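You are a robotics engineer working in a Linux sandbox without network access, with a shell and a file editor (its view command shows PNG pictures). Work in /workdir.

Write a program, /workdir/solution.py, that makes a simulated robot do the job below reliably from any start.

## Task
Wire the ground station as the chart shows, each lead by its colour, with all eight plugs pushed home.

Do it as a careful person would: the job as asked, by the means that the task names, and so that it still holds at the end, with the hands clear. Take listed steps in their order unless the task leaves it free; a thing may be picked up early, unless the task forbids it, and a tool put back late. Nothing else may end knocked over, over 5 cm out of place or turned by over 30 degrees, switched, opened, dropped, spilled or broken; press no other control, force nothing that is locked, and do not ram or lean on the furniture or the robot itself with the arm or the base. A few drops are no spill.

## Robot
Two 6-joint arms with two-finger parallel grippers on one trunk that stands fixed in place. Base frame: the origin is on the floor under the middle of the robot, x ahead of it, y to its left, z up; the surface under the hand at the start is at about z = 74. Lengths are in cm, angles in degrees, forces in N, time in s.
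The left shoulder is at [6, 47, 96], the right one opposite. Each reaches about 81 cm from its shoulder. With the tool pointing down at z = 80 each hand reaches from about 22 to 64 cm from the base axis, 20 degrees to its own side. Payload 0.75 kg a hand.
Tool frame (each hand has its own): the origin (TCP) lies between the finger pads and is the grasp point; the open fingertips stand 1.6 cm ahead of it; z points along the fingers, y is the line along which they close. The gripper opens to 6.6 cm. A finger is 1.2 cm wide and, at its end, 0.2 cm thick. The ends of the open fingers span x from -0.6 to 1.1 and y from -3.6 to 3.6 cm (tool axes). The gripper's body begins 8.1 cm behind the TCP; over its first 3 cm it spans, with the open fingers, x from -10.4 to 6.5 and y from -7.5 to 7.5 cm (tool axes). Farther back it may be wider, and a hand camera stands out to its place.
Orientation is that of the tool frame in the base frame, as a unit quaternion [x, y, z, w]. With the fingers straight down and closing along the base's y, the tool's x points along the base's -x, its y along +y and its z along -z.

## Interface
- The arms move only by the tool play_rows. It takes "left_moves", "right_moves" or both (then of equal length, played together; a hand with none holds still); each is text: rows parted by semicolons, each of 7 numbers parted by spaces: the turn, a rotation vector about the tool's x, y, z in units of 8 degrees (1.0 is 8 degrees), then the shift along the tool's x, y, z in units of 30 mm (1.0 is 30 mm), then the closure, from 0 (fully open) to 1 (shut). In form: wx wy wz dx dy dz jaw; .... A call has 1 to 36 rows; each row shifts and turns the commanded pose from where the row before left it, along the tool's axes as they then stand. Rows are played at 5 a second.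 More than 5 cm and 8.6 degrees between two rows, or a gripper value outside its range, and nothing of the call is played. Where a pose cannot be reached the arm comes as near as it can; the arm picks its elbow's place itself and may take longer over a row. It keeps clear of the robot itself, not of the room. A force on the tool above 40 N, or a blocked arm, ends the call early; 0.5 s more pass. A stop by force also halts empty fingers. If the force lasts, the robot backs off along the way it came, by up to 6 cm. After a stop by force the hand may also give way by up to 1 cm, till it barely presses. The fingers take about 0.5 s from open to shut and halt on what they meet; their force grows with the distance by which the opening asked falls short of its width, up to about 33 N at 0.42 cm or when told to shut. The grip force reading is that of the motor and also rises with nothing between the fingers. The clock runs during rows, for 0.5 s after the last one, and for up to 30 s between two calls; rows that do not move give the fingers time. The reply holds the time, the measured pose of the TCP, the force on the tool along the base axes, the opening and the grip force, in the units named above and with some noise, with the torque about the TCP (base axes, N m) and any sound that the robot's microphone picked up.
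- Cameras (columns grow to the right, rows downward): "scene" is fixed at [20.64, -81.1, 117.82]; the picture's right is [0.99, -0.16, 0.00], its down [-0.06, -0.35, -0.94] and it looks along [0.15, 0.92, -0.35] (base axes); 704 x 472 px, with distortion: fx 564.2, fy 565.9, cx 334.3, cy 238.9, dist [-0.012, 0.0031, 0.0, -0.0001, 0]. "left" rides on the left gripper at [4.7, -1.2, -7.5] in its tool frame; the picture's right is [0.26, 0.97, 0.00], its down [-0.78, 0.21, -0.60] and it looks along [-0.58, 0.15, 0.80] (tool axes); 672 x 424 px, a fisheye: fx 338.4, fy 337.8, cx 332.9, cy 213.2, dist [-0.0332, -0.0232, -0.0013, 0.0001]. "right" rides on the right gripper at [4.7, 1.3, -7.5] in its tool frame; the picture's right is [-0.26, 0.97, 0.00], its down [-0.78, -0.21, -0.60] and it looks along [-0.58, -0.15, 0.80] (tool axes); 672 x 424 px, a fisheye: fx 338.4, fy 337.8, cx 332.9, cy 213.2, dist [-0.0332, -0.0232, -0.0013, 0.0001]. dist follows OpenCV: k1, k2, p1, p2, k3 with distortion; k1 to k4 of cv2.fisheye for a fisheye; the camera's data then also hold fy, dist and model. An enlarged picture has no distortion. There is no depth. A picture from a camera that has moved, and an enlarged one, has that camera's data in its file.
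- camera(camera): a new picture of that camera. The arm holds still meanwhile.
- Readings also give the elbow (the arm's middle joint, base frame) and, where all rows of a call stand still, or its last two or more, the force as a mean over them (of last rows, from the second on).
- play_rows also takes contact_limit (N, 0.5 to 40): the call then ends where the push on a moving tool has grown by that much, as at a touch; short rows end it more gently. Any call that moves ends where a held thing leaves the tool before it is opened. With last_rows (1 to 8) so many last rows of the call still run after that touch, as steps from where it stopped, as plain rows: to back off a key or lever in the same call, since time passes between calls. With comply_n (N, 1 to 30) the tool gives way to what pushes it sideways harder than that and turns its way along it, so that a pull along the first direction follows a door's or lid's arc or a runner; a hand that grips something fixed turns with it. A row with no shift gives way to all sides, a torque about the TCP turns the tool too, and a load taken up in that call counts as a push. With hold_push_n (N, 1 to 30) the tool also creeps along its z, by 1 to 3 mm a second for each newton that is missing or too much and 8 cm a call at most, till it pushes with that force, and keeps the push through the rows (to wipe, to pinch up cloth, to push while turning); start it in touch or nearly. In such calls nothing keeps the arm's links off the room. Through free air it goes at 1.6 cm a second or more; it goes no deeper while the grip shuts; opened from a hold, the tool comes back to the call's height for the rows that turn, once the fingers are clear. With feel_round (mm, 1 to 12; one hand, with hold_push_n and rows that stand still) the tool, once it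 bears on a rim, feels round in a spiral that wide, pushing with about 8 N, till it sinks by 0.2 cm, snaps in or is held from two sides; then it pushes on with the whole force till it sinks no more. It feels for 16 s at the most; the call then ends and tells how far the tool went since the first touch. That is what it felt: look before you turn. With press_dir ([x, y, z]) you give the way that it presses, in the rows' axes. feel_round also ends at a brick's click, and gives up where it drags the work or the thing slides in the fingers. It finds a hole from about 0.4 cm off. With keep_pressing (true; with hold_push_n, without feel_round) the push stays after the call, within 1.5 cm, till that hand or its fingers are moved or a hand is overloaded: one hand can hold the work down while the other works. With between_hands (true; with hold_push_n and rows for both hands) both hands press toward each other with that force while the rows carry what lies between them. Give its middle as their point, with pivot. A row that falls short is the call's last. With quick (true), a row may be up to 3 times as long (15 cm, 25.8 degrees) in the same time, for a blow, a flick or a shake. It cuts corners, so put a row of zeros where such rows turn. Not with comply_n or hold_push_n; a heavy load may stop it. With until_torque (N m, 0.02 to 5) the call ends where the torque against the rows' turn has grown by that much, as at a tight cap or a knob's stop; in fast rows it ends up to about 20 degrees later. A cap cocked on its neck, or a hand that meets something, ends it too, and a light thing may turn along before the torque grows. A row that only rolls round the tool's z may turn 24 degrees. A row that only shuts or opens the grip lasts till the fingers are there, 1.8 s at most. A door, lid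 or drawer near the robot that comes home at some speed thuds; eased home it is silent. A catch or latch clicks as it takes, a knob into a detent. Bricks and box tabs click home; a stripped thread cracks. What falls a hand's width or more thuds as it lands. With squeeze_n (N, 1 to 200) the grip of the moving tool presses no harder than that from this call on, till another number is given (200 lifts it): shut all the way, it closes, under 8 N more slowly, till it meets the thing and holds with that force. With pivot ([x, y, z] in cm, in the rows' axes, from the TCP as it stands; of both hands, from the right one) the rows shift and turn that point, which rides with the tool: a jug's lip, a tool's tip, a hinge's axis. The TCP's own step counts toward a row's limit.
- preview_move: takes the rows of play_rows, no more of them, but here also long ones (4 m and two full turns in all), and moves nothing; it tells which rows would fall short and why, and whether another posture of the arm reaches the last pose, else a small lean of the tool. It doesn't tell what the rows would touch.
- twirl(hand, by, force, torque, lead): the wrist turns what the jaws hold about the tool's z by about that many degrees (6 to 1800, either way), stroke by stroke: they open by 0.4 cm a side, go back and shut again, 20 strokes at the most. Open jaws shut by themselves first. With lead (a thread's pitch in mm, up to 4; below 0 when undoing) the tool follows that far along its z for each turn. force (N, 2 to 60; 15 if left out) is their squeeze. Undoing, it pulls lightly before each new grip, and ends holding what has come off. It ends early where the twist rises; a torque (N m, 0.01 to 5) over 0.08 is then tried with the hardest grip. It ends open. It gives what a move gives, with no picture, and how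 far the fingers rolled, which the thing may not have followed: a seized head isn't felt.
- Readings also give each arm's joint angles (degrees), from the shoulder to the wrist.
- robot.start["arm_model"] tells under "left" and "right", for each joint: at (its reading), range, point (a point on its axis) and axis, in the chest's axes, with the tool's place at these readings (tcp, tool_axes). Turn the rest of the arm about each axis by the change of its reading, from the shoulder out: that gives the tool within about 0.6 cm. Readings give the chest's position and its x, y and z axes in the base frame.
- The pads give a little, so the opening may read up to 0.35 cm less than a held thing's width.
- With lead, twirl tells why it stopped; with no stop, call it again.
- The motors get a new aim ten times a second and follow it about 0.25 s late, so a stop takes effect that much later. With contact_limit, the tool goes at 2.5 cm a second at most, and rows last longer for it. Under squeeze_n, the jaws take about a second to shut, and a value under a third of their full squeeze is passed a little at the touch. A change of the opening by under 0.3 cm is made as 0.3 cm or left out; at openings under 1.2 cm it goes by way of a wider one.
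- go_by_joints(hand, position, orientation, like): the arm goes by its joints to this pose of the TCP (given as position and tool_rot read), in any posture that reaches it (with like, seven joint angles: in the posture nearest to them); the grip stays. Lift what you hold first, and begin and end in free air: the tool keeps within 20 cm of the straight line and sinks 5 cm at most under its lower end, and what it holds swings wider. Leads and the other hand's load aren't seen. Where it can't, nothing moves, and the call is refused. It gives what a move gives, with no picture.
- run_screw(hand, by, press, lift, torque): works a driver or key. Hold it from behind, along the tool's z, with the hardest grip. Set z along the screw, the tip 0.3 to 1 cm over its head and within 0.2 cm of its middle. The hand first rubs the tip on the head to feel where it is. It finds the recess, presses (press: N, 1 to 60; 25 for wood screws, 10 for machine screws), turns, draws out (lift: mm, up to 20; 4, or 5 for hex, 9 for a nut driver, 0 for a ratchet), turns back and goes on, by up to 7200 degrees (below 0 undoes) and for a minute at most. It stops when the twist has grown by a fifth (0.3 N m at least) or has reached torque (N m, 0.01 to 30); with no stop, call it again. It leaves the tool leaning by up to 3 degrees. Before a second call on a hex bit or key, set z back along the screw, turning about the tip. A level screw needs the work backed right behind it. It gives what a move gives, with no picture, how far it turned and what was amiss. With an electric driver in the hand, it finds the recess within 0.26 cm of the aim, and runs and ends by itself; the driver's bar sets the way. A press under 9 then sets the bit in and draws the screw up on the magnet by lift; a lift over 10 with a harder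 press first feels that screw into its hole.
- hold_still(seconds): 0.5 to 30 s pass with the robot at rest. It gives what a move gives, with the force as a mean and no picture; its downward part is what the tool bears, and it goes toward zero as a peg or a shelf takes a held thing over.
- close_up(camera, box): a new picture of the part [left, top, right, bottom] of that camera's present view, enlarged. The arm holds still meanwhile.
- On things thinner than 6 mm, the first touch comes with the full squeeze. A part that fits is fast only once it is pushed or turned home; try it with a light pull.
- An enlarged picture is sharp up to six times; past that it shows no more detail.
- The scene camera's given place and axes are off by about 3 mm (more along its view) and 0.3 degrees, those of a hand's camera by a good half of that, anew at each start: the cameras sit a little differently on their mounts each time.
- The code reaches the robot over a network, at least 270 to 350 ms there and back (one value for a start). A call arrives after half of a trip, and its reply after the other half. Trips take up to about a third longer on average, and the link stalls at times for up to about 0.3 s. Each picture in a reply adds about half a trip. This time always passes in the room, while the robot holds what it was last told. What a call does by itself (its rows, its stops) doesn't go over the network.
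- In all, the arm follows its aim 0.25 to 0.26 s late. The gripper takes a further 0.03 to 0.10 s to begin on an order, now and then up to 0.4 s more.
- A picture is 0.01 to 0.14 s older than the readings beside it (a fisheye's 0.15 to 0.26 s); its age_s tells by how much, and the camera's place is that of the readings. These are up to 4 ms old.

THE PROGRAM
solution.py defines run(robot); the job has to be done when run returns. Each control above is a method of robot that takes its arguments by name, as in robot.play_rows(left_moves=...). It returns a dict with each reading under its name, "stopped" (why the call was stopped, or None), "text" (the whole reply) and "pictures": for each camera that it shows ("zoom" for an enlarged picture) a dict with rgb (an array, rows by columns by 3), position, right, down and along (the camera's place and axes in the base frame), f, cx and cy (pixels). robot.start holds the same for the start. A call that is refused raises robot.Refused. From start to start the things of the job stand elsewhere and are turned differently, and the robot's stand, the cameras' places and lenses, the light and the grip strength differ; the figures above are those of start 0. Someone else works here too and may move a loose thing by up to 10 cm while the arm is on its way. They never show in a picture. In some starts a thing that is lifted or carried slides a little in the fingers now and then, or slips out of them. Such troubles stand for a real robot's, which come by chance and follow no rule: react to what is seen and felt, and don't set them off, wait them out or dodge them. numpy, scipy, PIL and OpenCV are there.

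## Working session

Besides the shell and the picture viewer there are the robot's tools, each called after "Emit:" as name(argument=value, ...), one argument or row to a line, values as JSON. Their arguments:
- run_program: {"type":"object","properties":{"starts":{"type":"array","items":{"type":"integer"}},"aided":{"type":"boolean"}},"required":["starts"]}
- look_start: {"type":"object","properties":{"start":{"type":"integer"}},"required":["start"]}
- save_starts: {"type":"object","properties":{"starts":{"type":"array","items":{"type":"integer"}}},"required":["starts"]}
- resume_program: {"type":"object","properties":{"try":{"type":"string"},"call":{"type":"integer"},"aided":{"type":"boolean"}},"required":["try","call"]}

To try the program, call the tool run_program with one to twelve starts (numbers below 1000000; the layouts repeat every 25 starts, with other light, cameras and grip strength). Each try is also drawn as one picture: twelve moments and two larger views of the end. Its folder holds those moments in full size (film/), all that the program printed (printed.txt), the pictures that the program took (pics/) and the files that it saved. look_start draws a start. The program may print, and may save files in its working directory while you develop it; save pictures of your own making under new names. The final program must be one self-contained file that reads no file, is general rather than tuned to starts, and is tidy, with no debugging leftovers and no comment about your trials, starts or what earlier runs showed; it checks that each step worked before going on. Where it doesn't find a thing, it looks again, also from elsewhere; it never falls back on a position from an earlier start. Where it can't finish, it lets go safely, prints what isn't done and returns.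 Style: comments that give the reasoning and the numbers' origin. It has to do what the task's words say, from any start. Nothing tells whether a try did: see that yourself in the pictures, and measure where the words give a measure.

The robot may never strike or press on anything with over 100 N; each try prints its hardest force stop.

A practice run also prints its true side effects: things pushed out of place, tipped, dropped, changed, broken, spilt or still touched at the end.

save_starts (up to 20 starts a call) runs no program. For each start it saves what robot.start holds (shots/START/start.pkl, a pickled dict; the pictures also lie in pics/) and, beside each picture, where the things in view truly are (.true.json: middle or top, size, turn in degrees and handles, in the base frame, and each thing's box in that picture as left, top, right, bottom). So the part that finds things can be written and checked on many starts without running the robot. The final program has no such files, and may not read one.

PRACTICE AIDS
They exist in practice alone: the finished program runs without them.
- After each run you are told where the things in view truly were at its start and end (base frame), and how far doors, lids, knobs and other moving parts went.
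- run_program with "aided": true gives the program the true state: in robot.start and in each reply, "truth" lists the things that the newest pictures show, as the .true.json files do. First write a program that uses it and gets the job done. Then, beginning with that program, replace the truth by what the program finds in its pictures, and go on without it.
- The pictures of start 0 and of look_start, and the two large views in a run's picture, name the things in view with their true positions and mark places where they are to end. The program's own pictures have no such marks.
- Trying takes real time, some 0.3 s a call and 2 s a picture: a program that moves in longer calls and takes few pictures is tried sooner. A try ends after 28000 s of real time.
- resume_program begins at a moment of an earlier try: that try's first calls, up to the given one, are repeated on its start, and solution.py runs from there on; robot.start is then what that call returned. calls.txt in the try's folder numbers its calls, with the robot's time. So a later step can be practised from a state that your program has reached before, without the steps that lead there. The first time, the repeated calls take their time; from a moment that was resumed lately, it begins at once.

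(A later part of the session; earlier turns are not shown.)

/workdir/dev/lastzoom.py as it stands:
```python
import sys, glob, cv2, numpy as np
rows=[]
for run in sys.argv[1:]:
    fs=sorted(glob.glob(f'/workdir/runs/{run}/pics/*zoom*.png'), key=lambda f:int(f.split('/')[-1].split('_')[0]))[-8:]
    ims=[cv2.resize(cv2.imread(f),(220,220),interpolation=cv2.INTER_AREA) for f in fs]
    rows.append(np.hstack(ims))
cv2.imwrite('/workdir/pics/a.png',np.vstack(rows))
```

View /workdir/pics/a.png

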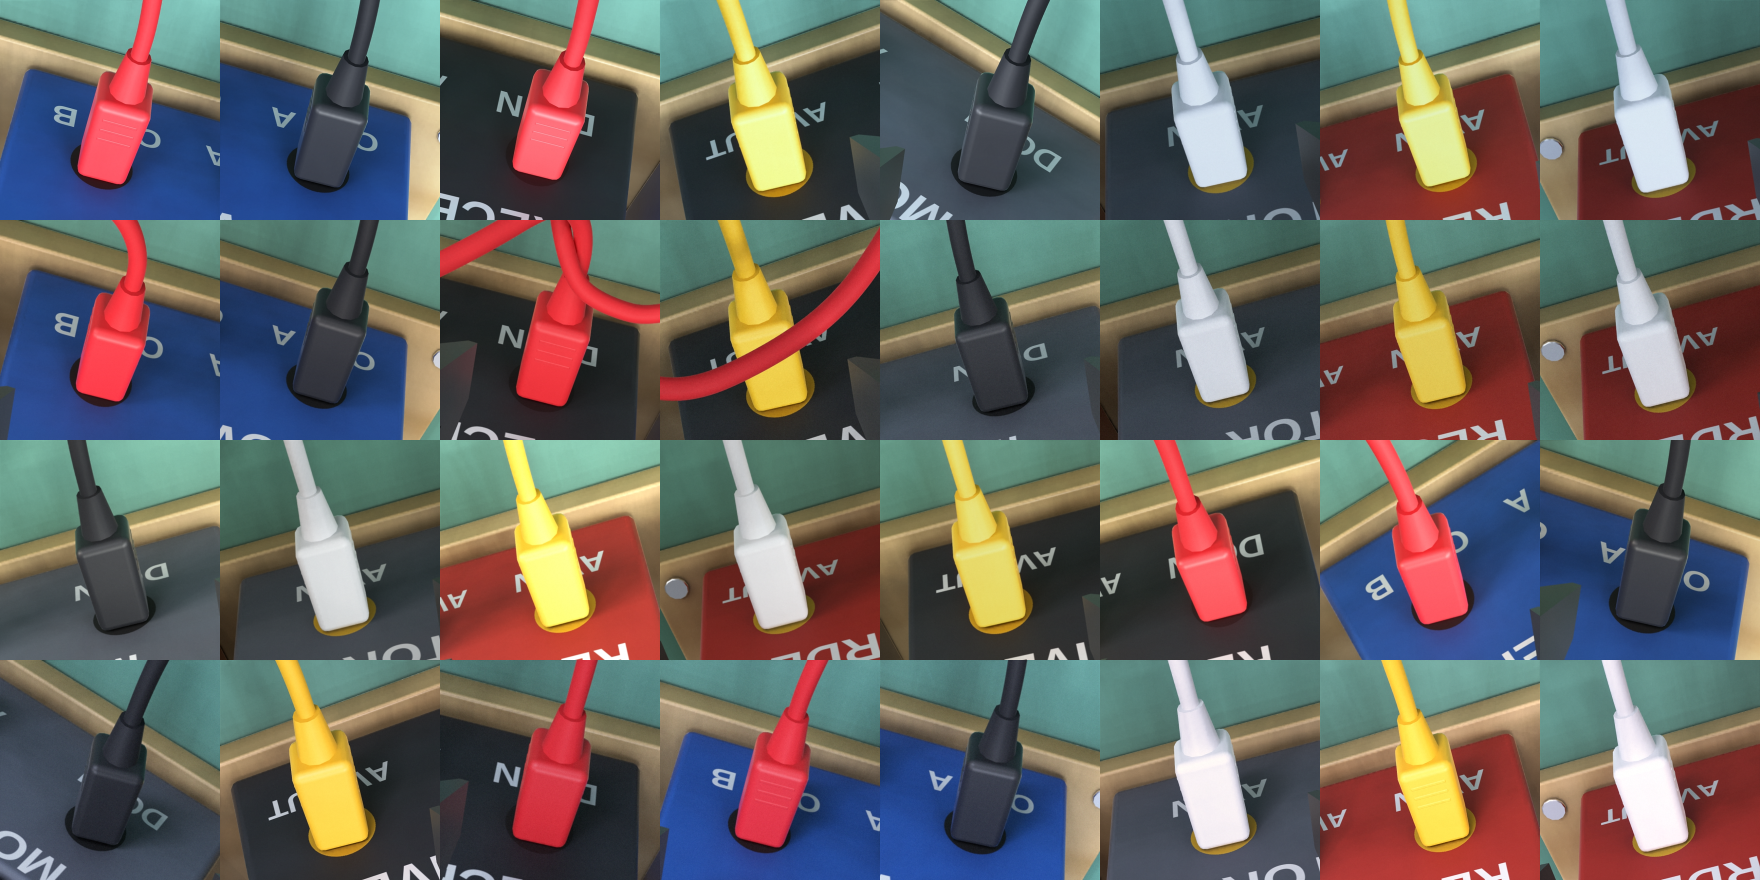

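Emit:
run_program(
  starts=[1212,1213,1214,1215,1216,1217,1218,1219,1220,1221,1222,1223],
)

```text
start 1212: the program ran to its end; ended at 589 s after 307 calls; force stops 0; side effects: none; picture: runs/043_start1212/film.png
truly, at the start (base frame, cm): power lead middle [32.5, 2.9, 74.3]; power plug middle [43.4, 8.0, 74.7], turned -82.0 degrees; power plug middle [44.3, 0.9, 74.7], turned -82.0 degrees; power lead middle [29.5, 14.0, 74.3]; power plug middle [39.7, 20.5, 74.7], turned -75.0 degrees; power plug middle [41.6, 13.5, 74.7], turned -75.0 degrees; video lead middle [34.1, -17.5, 74.3]; video plug middle [42.9, -9.1, 74.7], turned -63.0 degrees; video plug middle [46.2, -15.5, 74.7], turned -64.0 degrees; video lead middle [34.5, -32.1, 74.3]; video plug middle [44.7, -25.2, 74.7], turned -73.0 degrees; video plug middle [46.8, -32.1, 74.7], turned -73.0 degrees; propeller carton middle [42.0, 36.0, 74.9], turned -6.0 degrees
truly, at the end (base frame, cm): power lead middle [38.1, 7.4, 76.3]; power plug middle [49.3, 11.6, 78.4], turned -90.0 degrees; power plug middle [49.3, 4.2, 78.4], turned -90.0 degrees; power lead middle [39.6, 3.9, 77.0]; power plug middle [49.2, 16.4, 78.5], turned -90.0 degrees; power plug middle [49.3, -8.6, 78.4], turned -90.0 degrees; video lead middle [41.2, -11.4, 77.0]; video plug middle [49.5, -22.2, 78.4], turned -90.0 degrees; video plug middle [49.5, -0.6, 78.4], turned -89.0 degrees; video lead middle [38.2, -20.7, 76.2]; video plug middle [49.5, -14.6, 78.4], turned -90.0 degrees; video plug middle [49.5, -27.0, 78.4], turned -90.0 degrees; propeller carton middle [42.0, 36.0, 74.9], turned -6.0 degrees; brown pizza-style box right front ear middle [32.6, 46.4, 74.1], turned to -0.0 degrees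 (shut 90.0, open 0.0); brown pizza-style box right side middle [41.8, 46.4, 74.1], turned to 0.0 degrees (shut 90.0, open 0.0); brown pizza-style box wall top middle [30.0, 57.5, 74.1], turned to -0.0 degrees (shut 90.0, open 0.0)
truly, parts that move: brown pizza-style box right front ear turns from 90 (shut) to 0 (open) degrees: -0 at the start, -0 to -0 on the way, -0 at the end; brown pizza-style box right side turns from 90 (shut) to 0 (open) degrees: 0 at the start, 0 to 0 on the way, 0 at the end; brown pizza-style box wall top turns from 90 (shut) to 0 (open) degrees: -0 at the start, -0 to -0 on the way, -0 at the end; brown pizza-style box right back ear turns from 90 (shut) to 0 (open) degrees: 0 at the start, 0 to 0 on the way, 0 at the end; brown pizza-style box right lid wing turns from 90 (shut) to 0 (open) degrees: 0 at the start, 0 to 0 on the way, 0 at the end

start 1213: the program ran to its end; ended at 645 s after 329 calls; force stops 0; side effects: none; picture: runs/043_start1213/film.png
truly, at the start (base frame, cm): power lead middle [28.2, -0.6, 74.3]; power plug middle [40.2, 0.1, 74.7], turned -104.0 degrees; power plug middle [38.4, -6.8, 74.7], turned -104.0 degrees; power lead middle [36.3, 18.7, 74.3]; power plug middle [47.7, 14.7, 74.7], turned -127.0 degrees; power plug middle [43.4, 8.9, 74.7], turned -127.0 degrees; video lead middle [30.6, -19.3, 74.3]; video plug middle [41.0, -12.9, 74.7], turned -75.0 degrees; video plug middle [42.8, -19.9, 74.7], turned -76.0 degrees; video lead middle [32.5, -37.6, 74.3]; video plug middle [40.9, -28.7, 74.7], turned -60.0 degrees; video plug middle [44.5, -34.9, 74.7], turned -61.0 degrees; propeller carton middle [42.0, 31.0, 74.9], turned -6.0 degrees
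truly, at the end (base frame, cm): power lead middle [39.1, 0.1, 76.8]; power plug middle [49.3, 6.6, 78.4], turned -90.0 degrees; power plug middle [49.3, -0.8, 78.4], turned -90.0 degrees; power lead middle [39.7, -1.2, 76.7]; power plug middle [49.3, 11.4, 78.4], turned -89.0 degrees; power plug middle [49.2, -13.6, 78.4], turned -90.0 degrees; video lead middle [41.1, -16.3, 77.0]; video plug middle [49.5, -27.2, 78.4], turned -90.0 degrees; video plug middle [49.5, -5.6, 78.4], turned -90.0 degrees; video lead middle [38.2, -25.6, 76.2]; video plug middle [49.5, -19.6, 78.4], turned -90.0 degrees; video plug middle [49.5, -32.0, 78.4], turned -90.0 degrees; brown pizza-style box right front ear middle [32.6, 41.4, 74.1], turned to -0.0 degrees (shut 90.0, open 0.0); propeller carton middle [42.0, 31.0, 74.9], turned -6.0 degrees; brown pizza-style box right side middle [41.8, 41.4, 74.1], turned to 0.0 degrees (shut 90.0, open 0.0); brown pizza-style box front wall middle [32.8, 52.5, 74.1], turned to -0.0 degrees (shut 90.0, open 0.0)
truly, parts that move: brown pizza-style box right front ear turns from 90 (shut) to 0 (open) degrees: -0 at the start, -0 to -0 on the way, -0 at the end; brown pizza-style box right side turns from 90 (shut) to 0 (open) degrees: 0 at the start, 0 to 0 on the way, 0 at the end; brown pizza-style box wall top turns from 90 (shut) to 0 (open) degrees: -0 at the start, -0 to -0 on the way, -0 at the end; brown pizza-style box right back ear turns from 90 (shut) to 0 (open) degrees: 0 at the start, 0 to 0 on the way, 0 at the end; brown pizza-style box right lid wing turns from 90 (shut) to 0 (open) degrees: 0 at the start, 0 to 0 on the way, 0 at the end; brown pizza-style box front wall turns from 90 (shut) to 0 (open) degrees: -0 at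 the start, -0 to -0 on the way, -0 at the end

start 1214: the program ran to its end; ended at 675 s after 342 calls; force stops 0; side effects: none; picture: runs/043_start1214/film.png
truly, at the start (base frame, cm): power lead middle [31.8, -7.3, 76.4]; power plug middle [39.5, 0.3, 74.7], turned -79.0 degrees; power plug middle [43.8, -5.2, 74.9], turned 11.0 degrees; power lead middle [29.0, 5.8, 74.3]; power plug middle [38.5, 13.3, 74.7], turned -69.0 degrees; power plug middle [41.0, 6.6, 74.7], turned -69.0 degrees; video lead middle [32.8, -12.9, 74.3]; video plug middle [45.6, -12.0, 74.7], turned -96.0 degrees; video plug middle [42.9, -18.2, 74.7], turned -101.0 degrees; video lead middle [29.4, -29.6, 74.3]; video plug middle [40.8, -24.8, 74.7], turned -84.0 degrees; video plug middle [41.5, -32.0, 74.7], turned -84.0 degrees; propeller carton middle [42.0, 31.0, 74.9], turned -6.0 degrees
truly, at the end (base frame, cm): power lead middle [38.1, 3.4, 76.2]; power plug middle [49.3, 6.6, 78.4], turned -90.0 degrees; power plug middle [49.3, -0.8, 78.4], turned -90.0 degrees; power lead middle [39.6, -1.0, 76.9]; power plug middle [49.3, 11.4, 78.4], turned -90.0 degrees; power plug middle [49.3, -13.6, 78.4], turned -91.0 degrees; video lead middle [41.3, -16.4, 77.0]; video plug middle [49.5, -27.2, 78.4], turned -90.0 degrees; video plug middle [49.5, -5.6, 78.4], turned -89.0 degrees; video lead middle [38.2, -25.9, 76.2]; video plug middle [49.5, -19.6, 78.4], turned -90.0 degrees; video plug middle [49.5, -32.0, 78.4], turned -90.0 degrees; brown pizza-style box right front ear middle [32.6, 41.4, 74.1], turned to -0.0 degrees (shut 90.0, open 0.0); propeller carton middle [42.0, 31.0, 74.9], turned -6.0 degrees; brown pizza-style box right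 side middle [41.8, 41.4, 74.1], turned to 0.0 degrees (shut 90.0, open 0.0); brown pizza-style box wall top middle [30.0, 52.5, 74.1], turned to -0.0 degrees (shut 90.0, open 0.0)
truly, parts that move: brown pizza-style box right front ear turns from 90 (shut) to 0 (open) degrees: -0 at the start, -0 to -0 on the way, -0 at the end; brown pizza-style box right side turns from 90 (shut) to 0 (open) degrees: 0 at the start, 0 to 0 on the way, 0 at the end; brown pizza-style box wall top turns from 90 (shut) to 0 (open) degrees: -0 at the start, -0 to -0 on the way, -0 at the end; brown pizza-style box right back ear turns from 90 (shut) to 0 (open) degrees: 0 at the start, 0 to 0 on the way, 0 at the end; brown pizza-style box right lid wing turns from 90 (shut) to 0 (open) degrees: 0 at the start, 0 to 0 on the way, 0 at the end

start 1215: the program ran to its end; ended at 566 s after 305 calls; force stops 0; side effects: none; picture: runs/043_start1215/film.png
truly, at the start (base frame, cm): power lead middle [31.8, -1.6, 74.3]; power plug middle [41.7, 5.2, 74.7], turned -73.0 degrees; power plug middle [43.8, -1.6, 74.7], turned -73.0 degrees; power lead middle [34.1, 23.2, 74.3]; power plug middle [46.1, 22.2, 74.7], turned -112.0 degrees; power plug middle [43.4, 15.6, 74.7], turned -112.0 degrees; video lead middle [32.1, -11.4, 74.3]; video plug middle [44.3, -10.7, 74.7], turned -104.0 degrees; video plug middle [42.6, -17.7, 74.7], turned -104.0 degrees; video lead middle [33.3, -31.1, 74.3]; video plug middle [43.7, -24.7, 74.7], turned -75.0 degrees; video plug middle [45.5, -31.6, 74.7], turned -75.0 degrees; propeller carton middle [42.0, 36.0, 74.9], turned -6.0 degrees
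truly, at the end (base frame, cm): power lead middle [39.0, 5.0, 76.9]; power plug middle [49.3, 11.6, 78.4], turned -90.0 degrees; power plug middle [49.3, 4.2, 78.4], turned -90.0 degrees; power lead middle [39.7, 4.0, 76.8]; power plug middle [49.3, 16.3, 78.4], turned -88.0 degrees; power plug middle [49.2, -8.6, 78.5], turned -91.0 degrees; video lead middle [39.2, -11.4, 76.2]; video plug middle [49.5, -0.6, 78.4], turned -90.0 degrees; video plug middle [49.5, -22.2, 78.4], turned -90.0 degrees; video lead middle [39.5, -21.0, 76.5]; video plug middle [49.5, -27.0, 78.4], turned -90.0 degrees; video plug middle [49.5, -14.6, 78.4], turned -90.0 degrees; propeller carton middle [42.0, 36.0, 74.9], turned -6.0 degrees; brown pizza-style box right front ear middle [32.6, 46.4, 74.1], turned to -0.0 degrees (shut 90.0, open 0.0); brown pizza-style box right side middle [41.8, 46.4, 74.1], turned to 0.0 degrees (shut 90.0, open 0.0); brown pizza-style box wall top middle [30.0, 57.5, 74.1], turned to -0.0 degrees (shut 90.0, open 0.0)
truly, parts that move: brown pizza-style box right front ear turns from 90 (shut) to 0 (open) degrees: -0 at the start, -0 to -0 on the way, -0 at the end; brown pizza-style box right side turns from 90 (shut) to 0 (open) degrees: 0 at the start, 0 to 0 on the way, 0 at the end; brown pizza-style box wall top turns from 90 (shut) to 0 (open) degrees: -0 at the start, -0 to -0 on the way, -0 at the end; brown pizza-style box right back ear turns from 90 (shut) to 0 (open) degrees: 0 at the start, 0 to 0 on the way, 0 at the end; brown pizza-style box right lid wing turns from 90 (shut) to 0 (open) degrees: 0 at the start, 0 to 0 on the way, 0 at the end

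start 1216: the program ran to its end; ended at 613 s after 303 calls; force stops 0; side effects: none; picture: runs/043_start1216/film.png
truly, at the start (base frame, cm): power lead middle [28.8, 4.0, 74.4]; power plug middle [40.5, 4.0, 74.7], turned -108.0 degrees; power plug middle [38.9, -3.0, 74.7], turned -109.0 degrees; power lead middle [35.7, 8.2, 74.3]; power plug middle [43.5, 17.4, 74.7], turned -57.0 degrees; power plug middle [47.3, 11.3, 74.7], turned -58.0 degrees; video lead middle [27.5, -15.3, 74.3]; video plug middle [38.1, -9.2, 74.7], turned -77.0 degrees; video plug middle [39.7, -16.3, 74.7], turned -78.0 degrees; video lead middle [27.3, -25.8, 74.3]; video plug middle [38.9, -22.0, 74.7], turned -89.0 degrees; video plug middle [39.0, -29.2, 74.7], turned -89.0 degrees; propeller carton middle [42.0, 36.0, 74.9], turned -6.0 degrees
truly, at the end (base frame, cm): power lead middle [38.7, 4.8, 76.4]; power plug middle [49.3, 11.6, 78.4], turned -90.0 degrees; power plug middle [49.3, 4.2, 78.4], turned -90.0 degrees; power lead middle [40.4, 4.4, 77.4]; power plug middle [49.3, -8.6, 78.4], turned -90.0 degrees; power plug middle [49.3, 16.4, 78.4], turned -89.0 degrees; video lead middle [41.2, -11.3, 76.9]; video plug middle [49.5, -22.2, 78.4], turned -90.0 degrees; video plug middle [49.5, -0.6, 78.4], turned -89.0 degrees; video lead middle [38.2, -20.6, 76.1]; video plug middle [49.5, -14.6, 78.4], turned -90.0 degrees; video plug middle [49.5, -27.0, 78.4], turned -90.0 degrees; propeller carton middle [42.0, 36.0, 74.9], turned -6.0 degrees; brown pizza-style box right front ear middle [32.6, 46.4, 74.1], turned to -0.0 degrees (shut 90.0, open 0.0); brown pizza-style box right side middle [41.8, 46.4, 74.1], turned to 0.0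 degrees (shut 90.0, open 0.0); brown pizza-style box wall top middle [30.0, 57.5, 74.1], turned to -0.0 degrees (shut 90.0, open 0.0)
truly, parts that move: brown pizza-style box right front ear turns from 90 (shut) to 0 (open) degrees: -0 at the start, -0 to -0 on the way, -0 at the end; brown pizza-style box right side turns from 90 (shut) to 0 (open) degrees: 0 at the start, 0 to 0 on the way, 0 at the end; brown pizza-style box wall top turns from 90 (shut) to 0 (open) degrees: -0 at the start, -0 to -0 on the way, -0 at the end; brown pizza-style box right back ear turns from 90 (shut) to 0 (open) degrees: 0 at the start, 0 to 0 on the way, 0 at the end; brown pizza-style box right lid wing turns from 90 (shut) to 0 (open) degrees: 0 at the start, 0 to 0 on the way, 0 at the end

start 1217: the program ran to its end; ended at 567 s after 304 calls; force stops 0; side effects: none; picture: runs/043_start1217/film.png
truly, at the start (base frame, cm): power lead middle [30.2, 5.0, 74.3]; power plug middle [42.1, 6.8, 74.7], turned -99.0 degrees; power plug middle [41.0, -0.3, 74.7], turned -99.0 degrees; power lead middle [31.7, 14.4, 74.3]; power plug middle [42.3, 20.1, 74.7], turned -79.0 degrees; power plug middle [43.7, 13.0, 74.7], turned -79.0 degrees; video lead middle [35.4, -10.9, 74.3]; video plug middle [47.2, -7.4, 74.7], turned -90.0 degrees; video plug middle [47.1, -14.6, 74.7], turned -91.0 degrees; video lead middle [34.1, -28.0, 74.3]; video plug middle [45.7, -24.2, 74.7], turned -89.0 degrees; video plug middle [45.9, -31.4, 74.7], turned -89.0 degrees; propeller carton middle [42.0, 36.0, 74.9], turned -6.0 degrees; brown pizza-style box right front ear middle [32.6, 46.4, 74.1], turned to -0.0 degrees (shut 90.0, open 0.0); brown pizza-style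 box right side middle [41.8, 46.4, 74.1], turned to 0.0 degrees (shut 90.0, open 0.0)
truly, at the end (base frame, cm): power lead middle [39.1, 4.9, 76.8]; power plug middle [49.3, 11.6, 78.4], turned -90.0 degrees; power plug middle [49.2, 4.2, 78.5], turned -90.0 degrees; power lead middle [39.7, 3.9, 76.8]; power plug middle [49.3, 16.3, 78.4], turned -88.0 degrees; power plug middle [49.2, -8.6, 78.5], turned -91.0 degrees; video lead middle [41.2, -11.4, 77.0]; video plug middle [49.5, -22.2, 78.4], turned -90.0 degrees; video plug middle [49.5, -0.6, 78.4], turned -89.0 degrees; video lead middle [38.2, -20.6, 76.2]; video plug middle [49.5, -14.6, 78.4], turned -90.0 degrees; video plug middle [49.5, -27.0, 78.4], turned -90.0 degrees; propeller carton middle [42.0, 36.0, 74.9], turned -6.0 degrees; brown pizza-style box right front ear middle [32.6, 46.4, 74.1], turned to -0.0 degrees (shut 90.0, open 0.0); brown pizza-style box right side middle [41.8, 46.4, 74.1], turned to 0.0 degrees (shut 90.0, open 0.0); brown pizza-style box wall top middle [30.0, 57.5, 74.1], turned to -0.0 degrees (shut 90.0, open 0.0)
truly, parts that move: brown pizza-style box right front ear turns from 90 (shut) to 0 (open) degrees: -0 at the start, -0 to -0 on the way, -0 at the end; brown pizza-style box right side turns from 90 (shut) to 0 (open) degrees: 0 at the start, 0 to 0 on the way, 0 at the end; brown pizza-style box wall top turns from 90 (shut) to 0 (open) degrees: -0 at the start, -0 to -0 on the way, -0 at the end; brown pizza-style box right back ear turns from 90 (shut) to 0 (open) degrees: 0 at the start, 0 to 0 on the way, 0 at the end; brown pizza-style box right lid wing turns from 90 (shut) to 0 (open) degrees: 0 at the start, 0 to 0 on the way, 0 at the end

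start 1218: the program ran to its end; ended at 624 s after 322 calls; force stops 0; side effects: none; picture: runs/043_start1218/film.png
truly, at the start (base frame, cm): power lead middle [38.5, -14.9, 74.3]; power plug middle [46.7, -6.2, 74.7], turned -61.0 degrees; power plug middle [50.3, -12.5, 74.7], turned -61.0 degrees; power lead middle [29.2, 0.1, 74.2]; power plug middle [41.2, 0.7, 74.7], turned -104.0 degrees; power plug middle [39.4, -6.2, 74.7], turned -104.0 degrees; video lead middle [38.0, -20.0, 74.5]; video plug middle [50.3, -17.0, 74.7], turned -91.0 degrees; video plug middle [49.2, -24.0, 74.7], turned -88.0 degrees; video lead middle [39.2, -30.7, 74.3]; video plug middle [51.1, -27.7, 74.7], turned -93.0 degrees; video plug middle [50.7, -34.9, 74.7], turned -93.0 degrees; propeller carton middle [47.0, 26.0, 74.9], turned -6.0 degrees; brown pizza-style box right front ear middle [37.6, 36.4, 74.1], turned to -0.0 degrees (shut 90.0, open 0.0); brown pizza-style box right side middle [46.8, 36.4, 74.1], turned to 0.0 degrees (shut 90.0, open 0.0)
truly, at the end (base frame, cm): power lead middle [44.1, -4.7, 76.7]; power plug middle [54.3, 1.6, 78.4], turned -91.0 degrees; power plug middle [54.3, -5.8, 78.4], turned -91.0 degrees; power lead middle [44.7, -6.1, 76.7]; power plug middle [54.2, 6.3, 78.4], turned -88.0 degrees; power plug middle [54.2, -18.6, 78.5], turned -91.0 degrees; video lead middle [44.2, -21.4, 76.4]; video plug middle [54.5, -10.6, 78.4], turned -90.0 degrees; video plug middle [54.5, -32.2, 78.4], turned -90.0 degrees; video lead middle [43.2, -30.9, 76.2]; video plug middle [54.5, -24.6, 78.4], turned -90.0 degrees; video plug middle [54.5, -37.0, 78.4], turned -90.0 degrees; brown pizza-style box right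 front ear middle [37.6, 36.4, 74.1], turned to -0.0 degrees (shut 90.0, open 0.0); brown pizza-style box inner wall middle [32.3, 47.5, 74.1], turned to -0.0 degrees (shut 90.0, open 0.0); brown pizza-style box wall top middle [35.0, 47.5, 74.1], turned to -0.0 degrees (shut 90.0, open 0.0); brown pizza-style box front wall middle [37.8, 47.5, 74.1], turned to -0.0 degrees (shut 90.0, open 0.0)
truly, parts that move: brown pizza-style box right front ear turns from 90 (shut) to 0 (open) degrees: -0 at the start, -0 to -0 on the way, -0 at the end; brown pizza-style box right side turns from 90 (shut) to 0 (open) degrees: 0 at the start, 0 to 0 on the way, 0 at the end; brown pizza-style box inner wall turns from 90 (shut) to 0 (open) degrees: -0 at the start, -0 to -0 on the way, -0 at the end; brown pizza-style box wall top turns from 90 (shut) to 0 (open) degrees: -0 at the start, -0 to -0 on the way, -0 at the end; brown pizza-style box front wall turns from 90 (shut) to 0 (open) degrees: -0 at the start, -0 to -0 on the way, -0 at the end; brown pizza-style box right back ear turns from 90 (shut) to 0 (open) degrees: 0 at the start, 0 to 0 on the way, 0 at the end; brown pizza-style box right lid wing turns from 90 (shut) to 0 (open) degrees: 0 at the start, 0 to 0 on the way, 0 at the end

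start 1219: the program ran to its end; ended at 658 s after 343 calls; force stops 1, the hardest at 40 N; side effects: none; picture: runs/043_start1219/film.png
truly, at the start (base frame, cm): power lead middle [31.3, -2.7, 74.3]; power plug middle [42.8, 1.0, 74.7], turned -90.0 degrees; power plug middle [42.8, -6.2, 74.7], turned -90.0 degrees; power lead middle [33.9, 14.6, 74.3]; power plug middle [45.9, 12.9, 74.7], turned -116.0 degrees; power plug middle [42.7, 6.4, 74.7], turned -116.0 degrees; video lead middle [31.0, -17.8, 74.3]; video plug middle [43.0, -15.2, 74.7], turned -95.0 degrees; video plug middle [42.4, -22.4, 74.7], turned -95.0 degrees; video lead middle [32.4, -35.8, 74.3]; video plug middle [41.7, -27.8, 74.7], turned -66.0 degrees; video plug middle [44.6, -34.4, 74.7], turned -66.0 degrees; propeller carton middle [42.0, 31.0, 74.9], turned -6.0 degrees
truly, at the end (base frame, cm): power lead middle [39.1, 0.0, 76.8]; power plug middle [49.3, 6.6, 78.4], turned -90.0 degrees; power plug middle [49.3, -0.8, 78.4], turned -90.0 degrees; power lead middle [39.7, -1.1, 76.8]; power plug middle [49.3, 11.3, 78.4], turned -88.0 degrees; power plug middle [49.2, -13.6, 78.5], turned -90.0 degrees; video lead middle [39.7, -17.2, 77.4]; video plug middle [49.5, -27.2, 78.4], turned -87.0 degrees; video plug middle [49.5, -5.6, 78.4], turned -90.0 degrees; video lead middle [38.3, -24.9, 76.2]; video plug middle [49.5, -19.6, 78.4], turned -90.0 degrees; video plug middle [49.5, -32.0, 78.4], turned -90.0 degrees; brown pizza-style box right front ear middle [32.6, 41.4, 74.1], turned to -0.0 degrees (shut 90.0, open 0.0); propeller carton middle [42.0, 31.0, 74.9], turned -6.0 degrees; brown pizza-style box right side middle [41.8, 41.4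, 74.1], turned to 0.0 degrees (shut 90.0, open 0.0); brown pizza-style box wall top middle [30.0, 52.5, 74.1], turned to -0.0 degrees (shut 90.0, open 0.0)
truly, parts that move: brown pizza-style box right front ear turns from 90 (shut) to 0 (open) degrees: -0 at the start, -0 to -0 on the way, -0 at the end; brown pizza-style box right side turns from 90 (shut) to 0 (open) degrees: 0 at the start, 0 to 0 on the way, 0 at the end; brown pizza-style box wall top turns from 90 (shut) to 0 (open) degrees: -0 at the start, -0 to -0 on the way, -0 at the end; brown pizza-style box right back ear turns from 90 (shut) to 0 (open) degrees: 0 at the start, 0 to 0 on the way, 0 at the end

start 1220: the program ran to its end; ended at 670 s after 336 calls; force stops 0; side effects: none; picture: runs/043_start1220/film.png
truly, at the start (base frame, cm): power lead middle [30.6, 1.7, 74.3]; power plug middle [42.6, 3.0, 74.7], turned -101.0 degrees; power plug middle [41.2, -4.1, 74.7], turned -101.0 degrees; power lead middle [27.0, 13.7, 74.3]; power plug middle [38.9, 15.9, 74.7], turned -97.0 degrees; power plug middle [38.0, 8.7, 74.7], turned -97.0 degrees; video lead middle [31.9, -15.6, 74.3]; video plug middle [43.0, -10.5, 74.7], turned -82.0 degrees; video plug middle [44.0, -17.6, 74.7], turned -82.0 degrees; video lead middle [34.6, -32.1, 74.3]; video plug middle [42.4, -22.7, 74.7], turned -57.0 degrees; video plug middle [46.4, -28.7, 74.7], turned -57.0 degrees; propeller carton middle [42.0, 36.0, 74.9], turned -6.0 degrees; brown pizza-style box right front ear middle [32.6, 46.4, 74.1], turned to -0.0 degrees (shut 90.0, open 0.0)
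truly, at the end (base frame, cm): power lead middle [39.0, 8.6, 76.3]; power plug middle [49.3, 4.2, 78.4], turned -90.0 degrees; power plug middle [49.3, 11.6, 78.4], turned -90.0 degrees; power lead middle [39.6, 4.0, 76.9]; power plug middle [49.3, 16.4, 78.4], turned -90.0 degrees; power plug middle [49.2, -8.5, 78.4], turned -93.0 degrees; video lead middle [41.1, -11.3, 77.0]; video plug middle [49.4, -22.2, 78.4], turned -90.0 degrees; video plug middle [49.5, -0.6, 78.4], turned -89.0 degrees; video lead middle [38.2, -20.6, 76.2]; video plug middle [49.5, -14.6, 78.4], turned -90.0 degrees; video plug middle [49.5, -27.0, 78.4], turned -90.0 degrees; propeller carton middle [42.0, 36.0, 74.9], turned -6.0 degrees; brown pizza-style box right side middle [41.8, 46.4, 74.1], turned to 0.0 degrees (shut 90.0, open 0.0); brown pizza-style box wall top middle [30.0, 57.5, 74.1], turned to -0.0 degrees (shut 90.0, open 0.0); brown pizza-style box front wall middle [32.8, 57.5, 74.1], turned to -0.0 degrees (shut 90.0, open 0.0)
truly, parts that move: brown pizza-style box right front ear turns from 90 (shut) to 0 (open) degrees: -0 at the start, -0 to -0 on the way, -0 at the end; brown pizza-style box right side turns from 90 (shut) to 0 (open) degrees: 0 at the start, 0 to 0 on the way, 0 at the end; brown pizza-style box wall top turns from 90 (shut) to 0 (open) degrees: -0 at the start, -0 to -0 on the way, -0 at the end; brown pizza-style box right back ear turns from 90 (shut) to 0 (open) degrees: 0 at the start, 0 to 0 on the way, 0 at the end; brown pizza-style box right lid wing turns from 90 (shut) to 0 (open) degrees: 0 at the start, 0 to 0 on the way, 0 at the end; brown pizza-style box front wall turns from 90 (shut) to 0 (open) degrees: -0 at the start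, -0 to -0 on the way, -0 at the end

start 1221: the program ran to its end; ended at 768 s after 389 calls; force stops 0; side effects: none; picture: runs/043_start1221/film.png
truly, at the start (base frame, cm): power lead middle [30.2, 5.2, 74.4]; power plug middle [42.7, 8.4, 74.7], turned -93.0 degrees; power plug middle [40.5, 2.5, 74.7], turned -80.0 degrees; power lead middle [27.5, 13.6, 74.3]; power plug middle [37.8, 19.8, 74.7], turned -76.0 degrees; power plug middle [39.5, 12.8, 74.7], turned -76.0 degrees; video lead middle [31.8, -3.5, 74.4]; video plug middle [43.4, -5.1, 74.7], turned -116.0 degrees; video plug middle [41.2, -12.0, 74.7], turned -118.0 degrees; video lead middle [34.0, -26.1, 74.3]; video plug middle [44.2, -19.2, 74.7], turned -73.0 degrees; video plug middle [46.3, -26.1, 74.7], turned -73.0 degrees; propeller carton middle [42.0, 36.0, 74.9], turned -6.0 degrees
truly, at the end (base frame, cm): power lead middle [39.7, 3.5, 76.5]; power plug middle [49.3, 11.6, 78.4], turned -90.0 degrees; power plug middle [49.3, 4.2, 78.4], turned -90.0 degrees; power lead middle [39.7, 3.9, 76.7]; power plug middle [49.3, 16.4, 78.4], turned -90.0 degrees; power plug middle [49.3, -8.6, 78.4], turned -90.0 degrees; video lead middle [39.2, -10.4, 76.5]; video plug middle [49.5, -0.6, 78.4], turned -90.0 degrees; video plug middle [49.5, -22.2, 78.4], turned -91.0 degrees; video lead middle [38.2, -20.9, 76.2]; video plug middle [49.5, -14.6, 78.4], turned -90.0 degrees; video plug middle [49.5, -27.0, 78.4], turned -90.0 degrees; propeller carton middle [42.0, 36.0, 74.9], turned -6.0 degrees; brown pizza-style box right front ear middle [32.6, 46.4, 74.1], turned to -0.0 degrees (shut 90.0, open 0.0); brown pizza-style box right side middle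 [41.8, 46.4, 74.1], turned to 0.0 degrees (shut 90.0, open 0.0); brown pizza-style box wall top middle [30.0, 57.5, 74.1], turned to -0.0 degrees (shut 90.0, open 0.0)
truly, parts that move: brown pizza-style box right front ear turns from 90 (shut) to 0 (open) degrees: -0 at the start, -0 to -0 on the way, -0 at the end; brown pizza-style box right side turns from 90 (shut) to 0 (open) degrees: 0 at the start, 0 to 0 on the way, 0 at the end; brown pizza-style box wall top turns from 90 (shut) to 0 (open) degrees: -0 at the start, -0 to -0 on the way, -0 at the end; brown pizza-style box right back ear turns from 90 (shut) to 0 (open) degrees: 0 at the start, 0 to 0 on the way, 0 at the end; brown pizza-style box front wall turns from 90 (shut) to 0 (open) degrees: -0 at the start, -0 to -0 on the way, -0 at the end

start 1222: the program ran to its end; ended at 826 s after 403 calls; force stops 0; side effects: none; picture: runs/043_start1222/film.png
truly, at the start (base frame, cm): power lead middle [36.0, -10.4, 74.3]; power plug middle [47.2, -6.2, 74.7], turned -87.0 degrees; power plug middle [47.7, -13.4, 74.7], turned -87.0 degrees; power lead middle [32.8, -0.2, 74.3]; power plug middle [41.1, 8.6, 74.7], turned -61.0 degrees; power plug middle [44.6, 2.3, 74.7], turned -61.0 degrees; video lead middle [26.9, -15.2, 74.4]; video plug middle [36.9, -10.8, 74.7], turned -85.0 degrees; video plug middle [39.7, -14.9, 74.7], turned -77.0 degrees; video lead middle [34.8, -41.9, 74.3]; video plug middle [43.0, -32.8, 74.7], turned -59.0 degrees; video plug middle [46.7, -39.0, 74.7], turned -59.0 degrees; propeller carton middle [42.0, 26.0, 74.9], turned -6.0 degrees; brown pizza-style box right front ear middle [32.6, 36.4, 74.1], turned to -0.0 degrees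 (shut 90.0, open 0.0); brown pizza-style box right side middle [41.8, 36.4, 74.1], turned to 0.0 degrees (shut 90.0, open 0.0); brown pizza-style box right back ear middle [50.9, 36.5, 74.1], turned to 0.0 degrees (shut 90.0, open 0.0)
truly, at the end (base frame, cm): power lead middle [44.1, 4.5, 76.8]; power plug middle [49.2, 1.6, 78.4], turned -88.0 degrees; power plug middle [49.2, -5.7, 78.4], turned -93.0 degrees; power lead middle [40.9, -6.6, 77.0]; power plug middle [49.2, 6.4, 78.4], turned 89.0 degrees; power plug middle [49.2, -18.6, 78.5], turned -90.0 degrees; video lead middle [39.1, -21.4, 76.4]; video plug middle [49.5, -10.6, 78.4], turned -90.0 degrees; video plug middle [49.5, -32.2, 78.4], turned -90.0 degrees; video lead middle [38.2, -30.6, 76.2]; video plug middle [49.5, -24.6, 78.4], turned -90.0 degrees; video plug middle [49.5, -37.0, 78.4], turned -90.0 degrees; brown pizza-style box right front ear middle [32.6, 36.4, 74.1], turned to -0.0 degrees (shut 90.0, open 0.0); brown pizza-style box right side middle [41.8, 36.4, 74.1], turned to 0.0 degrees (shut 90.0, open 0.0); brown pizza-style box wall top middle [30.0, 47.5, 74.1], turned to -0.0 degrees (shut 90.0, open 0.0); brown pizza-style box front wall middle [32.8, 47.5, 74.1], turned to -0.0 degrees (shut 90.0, open 0.0)
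truly, parts that move: brown pizza-style box right front ear turns from 90 (shut) to 0 (open) degrees: -0 at the start, -0 to -0 on the way, -0 at the end; brown pizza-style box right side turns from 90 (shut) to 0 (open) degrees: 0 at the start, 0 to 0 on the way, 0 at the end; brown pizza-style box right back ear turns from 90 (shut) to 0 (open) degrees: 0 at the start, 0 to 0 on the way, 0 at the end; brown pizza-style box wall top turns from 90 (shut) to 0 (open) degrees: -0 at the start, -0 to -0 on the way, -0 at the end; brown pizza-style box inner wall turns from 90 (shut) to 0 (open) degrees: -0 at the start, -0 to -0 on the way, -0 at the end; brown pizza-style box front wall turns from 90 (shut) to 0 (open) degrees: -0 at the start, -0 to -0 on the way, -0 at the end; brown pizza-style box right lid wing turns from 90 (shut) to 0 (open) degrees: 0 at the start, 0 to 0 on the way, 0 at the end

start 1223: the program ran to its end; ended at 691 s after 354 calls; force stops 0; side effects: none; picture: runs/043_start1223/film.png
truly, at the start (base frame, cm): power lead middle [33.7, 6.7, 74.3]; power plug middle [45.7, 7.7, 74.7], turned -102.0 degrees; power plug middle [44.2, 0.7, 74.7], turned -102.0 degrees; power lead middle [29.7, 20.5, 74.3]; power plug middle [41.5, 22.8, 74.7], turned -96.0 degrees; power plug middle [40.7, 15.6, 74.7], turned -96.0 degrees; video lead middle [27.7, -8.4, 74.3]; video plug middle [39.9, -8.8, 74.7], turned -109.0 degrees; video plug middle [37.5, -15.6, 74.7], turned -109.0 degrees; video lead middle [29.7, -22.4, 74.3]; video plug middle [42.0, -23.3, 74.7], turned -111.0 degrees; video plug middle [39.3, -30.0, 74.7], turned -111.0 degrees; propeller carton middle [42.0, 36.0, 74.9], turned -6.0 degrees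; brown pizza-style box right front ear middle [32.6, 46.4, 74.1], turned to -0.0 degrees (shut 90.0, open 0.0); brown pizza-style box right side middle [41.8, 46.4, 74.1], turned to 0.0 degrees (shut 90.0, open 0.0)
truly, at the end (base frame, cm): power lead middle [38.3, 7.9, 76.4]; power plug middle [49.3, 11.6, 78.5], turned -90.0 degrees; power plug middle [49.3, 4.2, 78.4], turned -90.0 degrees; power lead middle [40.6, 4.4, 77.9]; power plug middle [49.2, -8.6, 78.4], turned -91.0 degrees; power plug middle [49.3, 16.4, 78.4], turned -157.0 degrees; video lead middle [41.1, -11.3, 77.0]; video plug middle [49.5, -22.2, 78.4], turned -90.0 degrees; video plug middle [49.5, -0.6, 78.4], turned -90.0 degrees; video lead middle [38.2, -20.6, 76.2]; video plug middle [49.5, -14.6, 78.4], turned -90.0 degrees; video plug middle [49.5, -27.0, 78.4], turned -90.0 degrees; brown pizza-style box right side middle [41.8, 46.4, 74.1], turned to 0.0 degrees (shut 90.0, open 0.0); brown pizza-style box inner wall middle [27.3, 57.5, 74.1], turned to -0.0 degrees (shut 90.0, open 0.0); brown pizza-style box right back ear middle [50.9, 46.5, 74.1], turned to 0.0 degrees (shut 90.0, open 0.0); brown pizza-style box middle [41.8, 57.5, 74.1], turned -90.0 degrees
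truly, parts that move: brown pizza-style box right front ear turns from 90 (shut) to 0 (open) degrees: -0 at the start, -0 to -0 on the way, -0 at the end; brown pizza-style box right side turns from 90 (shut) to 0 (open) degrees: 0 at the start, 0 to 0 on the way, 0 at the end; brown pizza-style box wall top turns from 90 (shut) to 0 (open) degrees: -0 at the start, -0 to -0 on the way, -0 at the end; brown pizza-style box right back ear turns from 90 (shut) to 0 (open) degrees: 0 at the start, 0 to 0 on the way, 0 at the end; brown pizza-style box right lid wing turns from 90 (shut) to 0 (open) degrees: 0 at the start, 0 to 0 on the way, 0 at the end; brown pizza-style box front wall turns from 90 (shut) to 0 (open) degrees: -0 at the start, -0 to -0 on the way, -0 at the end; brown pizza-style box inner wall turns from 90 (shut) to 0 (open) degrees: -0 at the start, -0 to -0 on the way, -0 at the end
```

Emit:
run_program(
  starts=[1224],
)

```text
start 1224: the program ran to its end; ended at 768 s after 373 calls; force stops 0; side effects: none; picture: runs/044_start1224/film.png
truly, at the start (base frame, cm): power lead middle [31.5, 7.1, 74.3]; power plug middle [42.9, 3.7, 74.7], turned -123.0 degrees; power plug middle [39.0, -2.3, 74.7], turned -123.0 degrees; power lead middle [26.5, 10.2, 74.4]; power plug middle [37.3, 16.1, 74.7], turned -76.0 degrees; power plug middle [38.2, 9.0, 74.7], turned -79.0 degrees; video lead middle [33.1, -9.5, 74.3]; video plug middle [45.2, -11.0, 74.7], turned -114.0 degrees; video plug middle [42.3, -17.6, 74.7], turned -114.0 degrees; video lead middle [28.8, -18.9, 74.3]; video plug middle [40.4, -22.9, 74.7], turned -126.0 degrees; video plug middle [36.2, -28.7, 74.7], turned -126.0 degrees; propeller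 carton middle [42.0, 36.0, 74.9], turned -6.0 degrees
truly, at the end (base frame, cm): power lead middle [38.1, 8.5, 76.1]; power plug middle [49.3, 11.6, 78.4], turned -90.0 degrees; power plug middle [49.3, 4.2, 78.4], turned -91.0 degrees; power lead middle [40.0, 4.4, 76.4]; power plug middle [49.2, 16.4, 78.3], turned -90.0 degrees; power plug middle [49.2, -8.6, 78.4], turned -90.0 degrees; video lead middle [41.2, -11.3, 76.8]; video plug middle [49.5, -22.2, 78.4], turned -91.0 degrees; video plug middle [49.5, -0.6, 78.4], turned -89.0 degrees; video lead middle [38.2, -20.6, 76.1]; video plug middle [49.5, -14.6, 78.4], turned -90.0 degrees; video plug middle [49.5, -27.0, 78.4], turned -90.0 degrees; propeller carton middle [42.0, 36.0, 74.9], turned -6.0 degrees; brown pizza-style box right front ear middle [32.6, 46.4, 74.1], turned to -0.0 degrees (shut 90.0, open 0.0); brown pizza-style box right side middle [41.8, 46.4, 74.1], turned to 0.0 degrees (shut 90.0, open 0.0); brown pizza-style box wall top middle [30.0, 57.5, 74.1], turned to -0.0 degrees (shut 90.0, open 0.0)
truly, parts that move: brown pizza-style box right front ear turns from 90 (shut) to 0 (open) degrees: -0 at the start, -0 to -0 on the way, -0 at the end; brown pizza-style box right side turns from 90 (shut) to 0 (open) degrees: 0 at the start, 0 to 0 on the way, 0 at the end; brown pizza-style box wall top turns from 90 (shut) to 0 (open) degrees: -0 at the start, -0 to -0 on the way, -0 at the end; brown pizza-style box right back ear turns from 90 (shut) to 0 (open) degrees: 0 at the start, 0 to 0 on the way, 0 at the end; brown pizza-style box right lid wing turns from 90 (shut) to 0 (open) degrees: 0 at the start, 0 to 0 on the way, 0 at the end
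```

```bash
cd /workdir; cat runs/04[234]_*/printed.txt | wc -c; ls runs/04[234]_*/printed.txt | wc -l; md5sum solution.py dev/final_v15.py; grep -ciE "thud|left the tool" runs/04[234]_*/calls.txt | grep -v ":0"; echo "logged batch 040:"; grep -ciE "thud" runs/040_*/log.txt | grep -v ":0"; grep -c "left the tool" runs/040_*/log.txt | grep -v ":0"; python dev/lastzoom.py 043_start1219 043_start1220 043_start1222 043_start1223 044_start1224; python - <<'E'
import cv2
i=cv2.imread('/workdir/pics/a.png');cv2.imwrite('/workdir/pics/a.png',cv2.resize(i,None,fx=.7,fy=.7,interpolation=cv2.INTER_AREA))
E
```

```text
0
25
0d0e20fee46d43e8686aa124664cbd42  solution.py
0d0e20fee46d43e8686aa124664cbd42  dev/final_v15.py
logged batch 040:
runs/040_start1132/log.txt:1
runs/040_start1132/log.txt:2
```

View /workdir/pics/a.png

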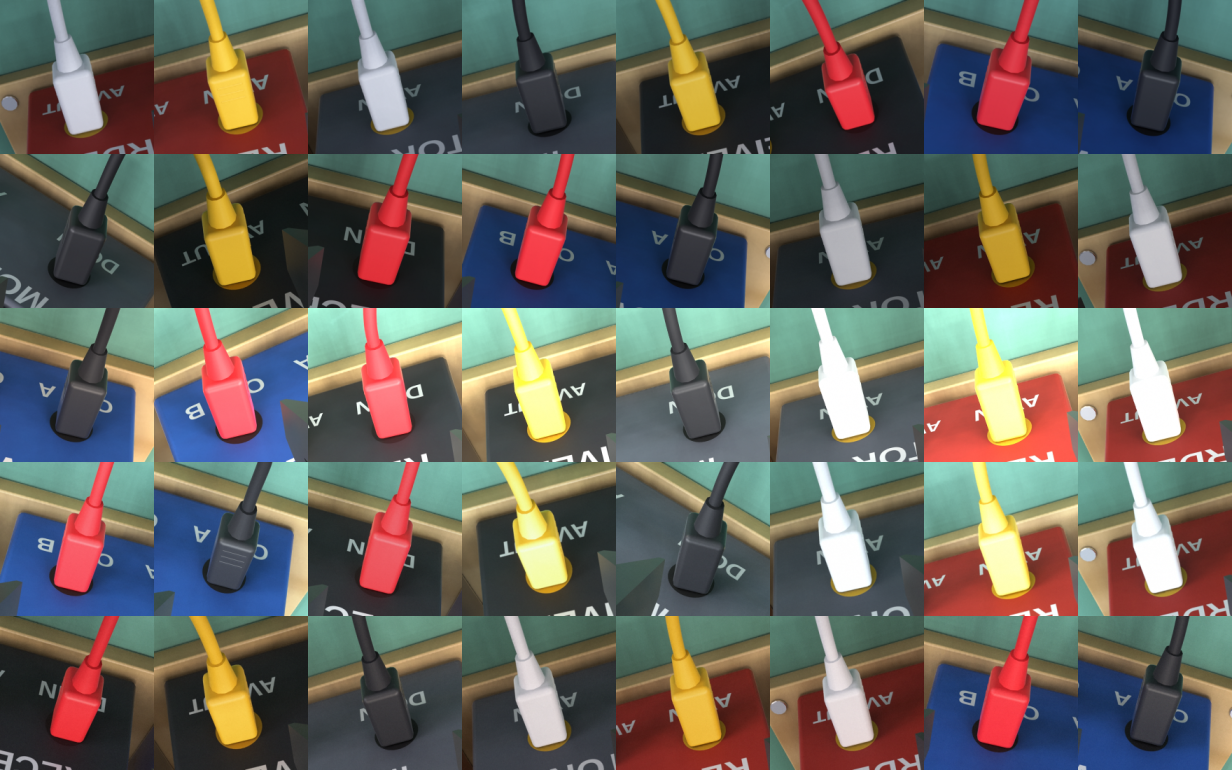

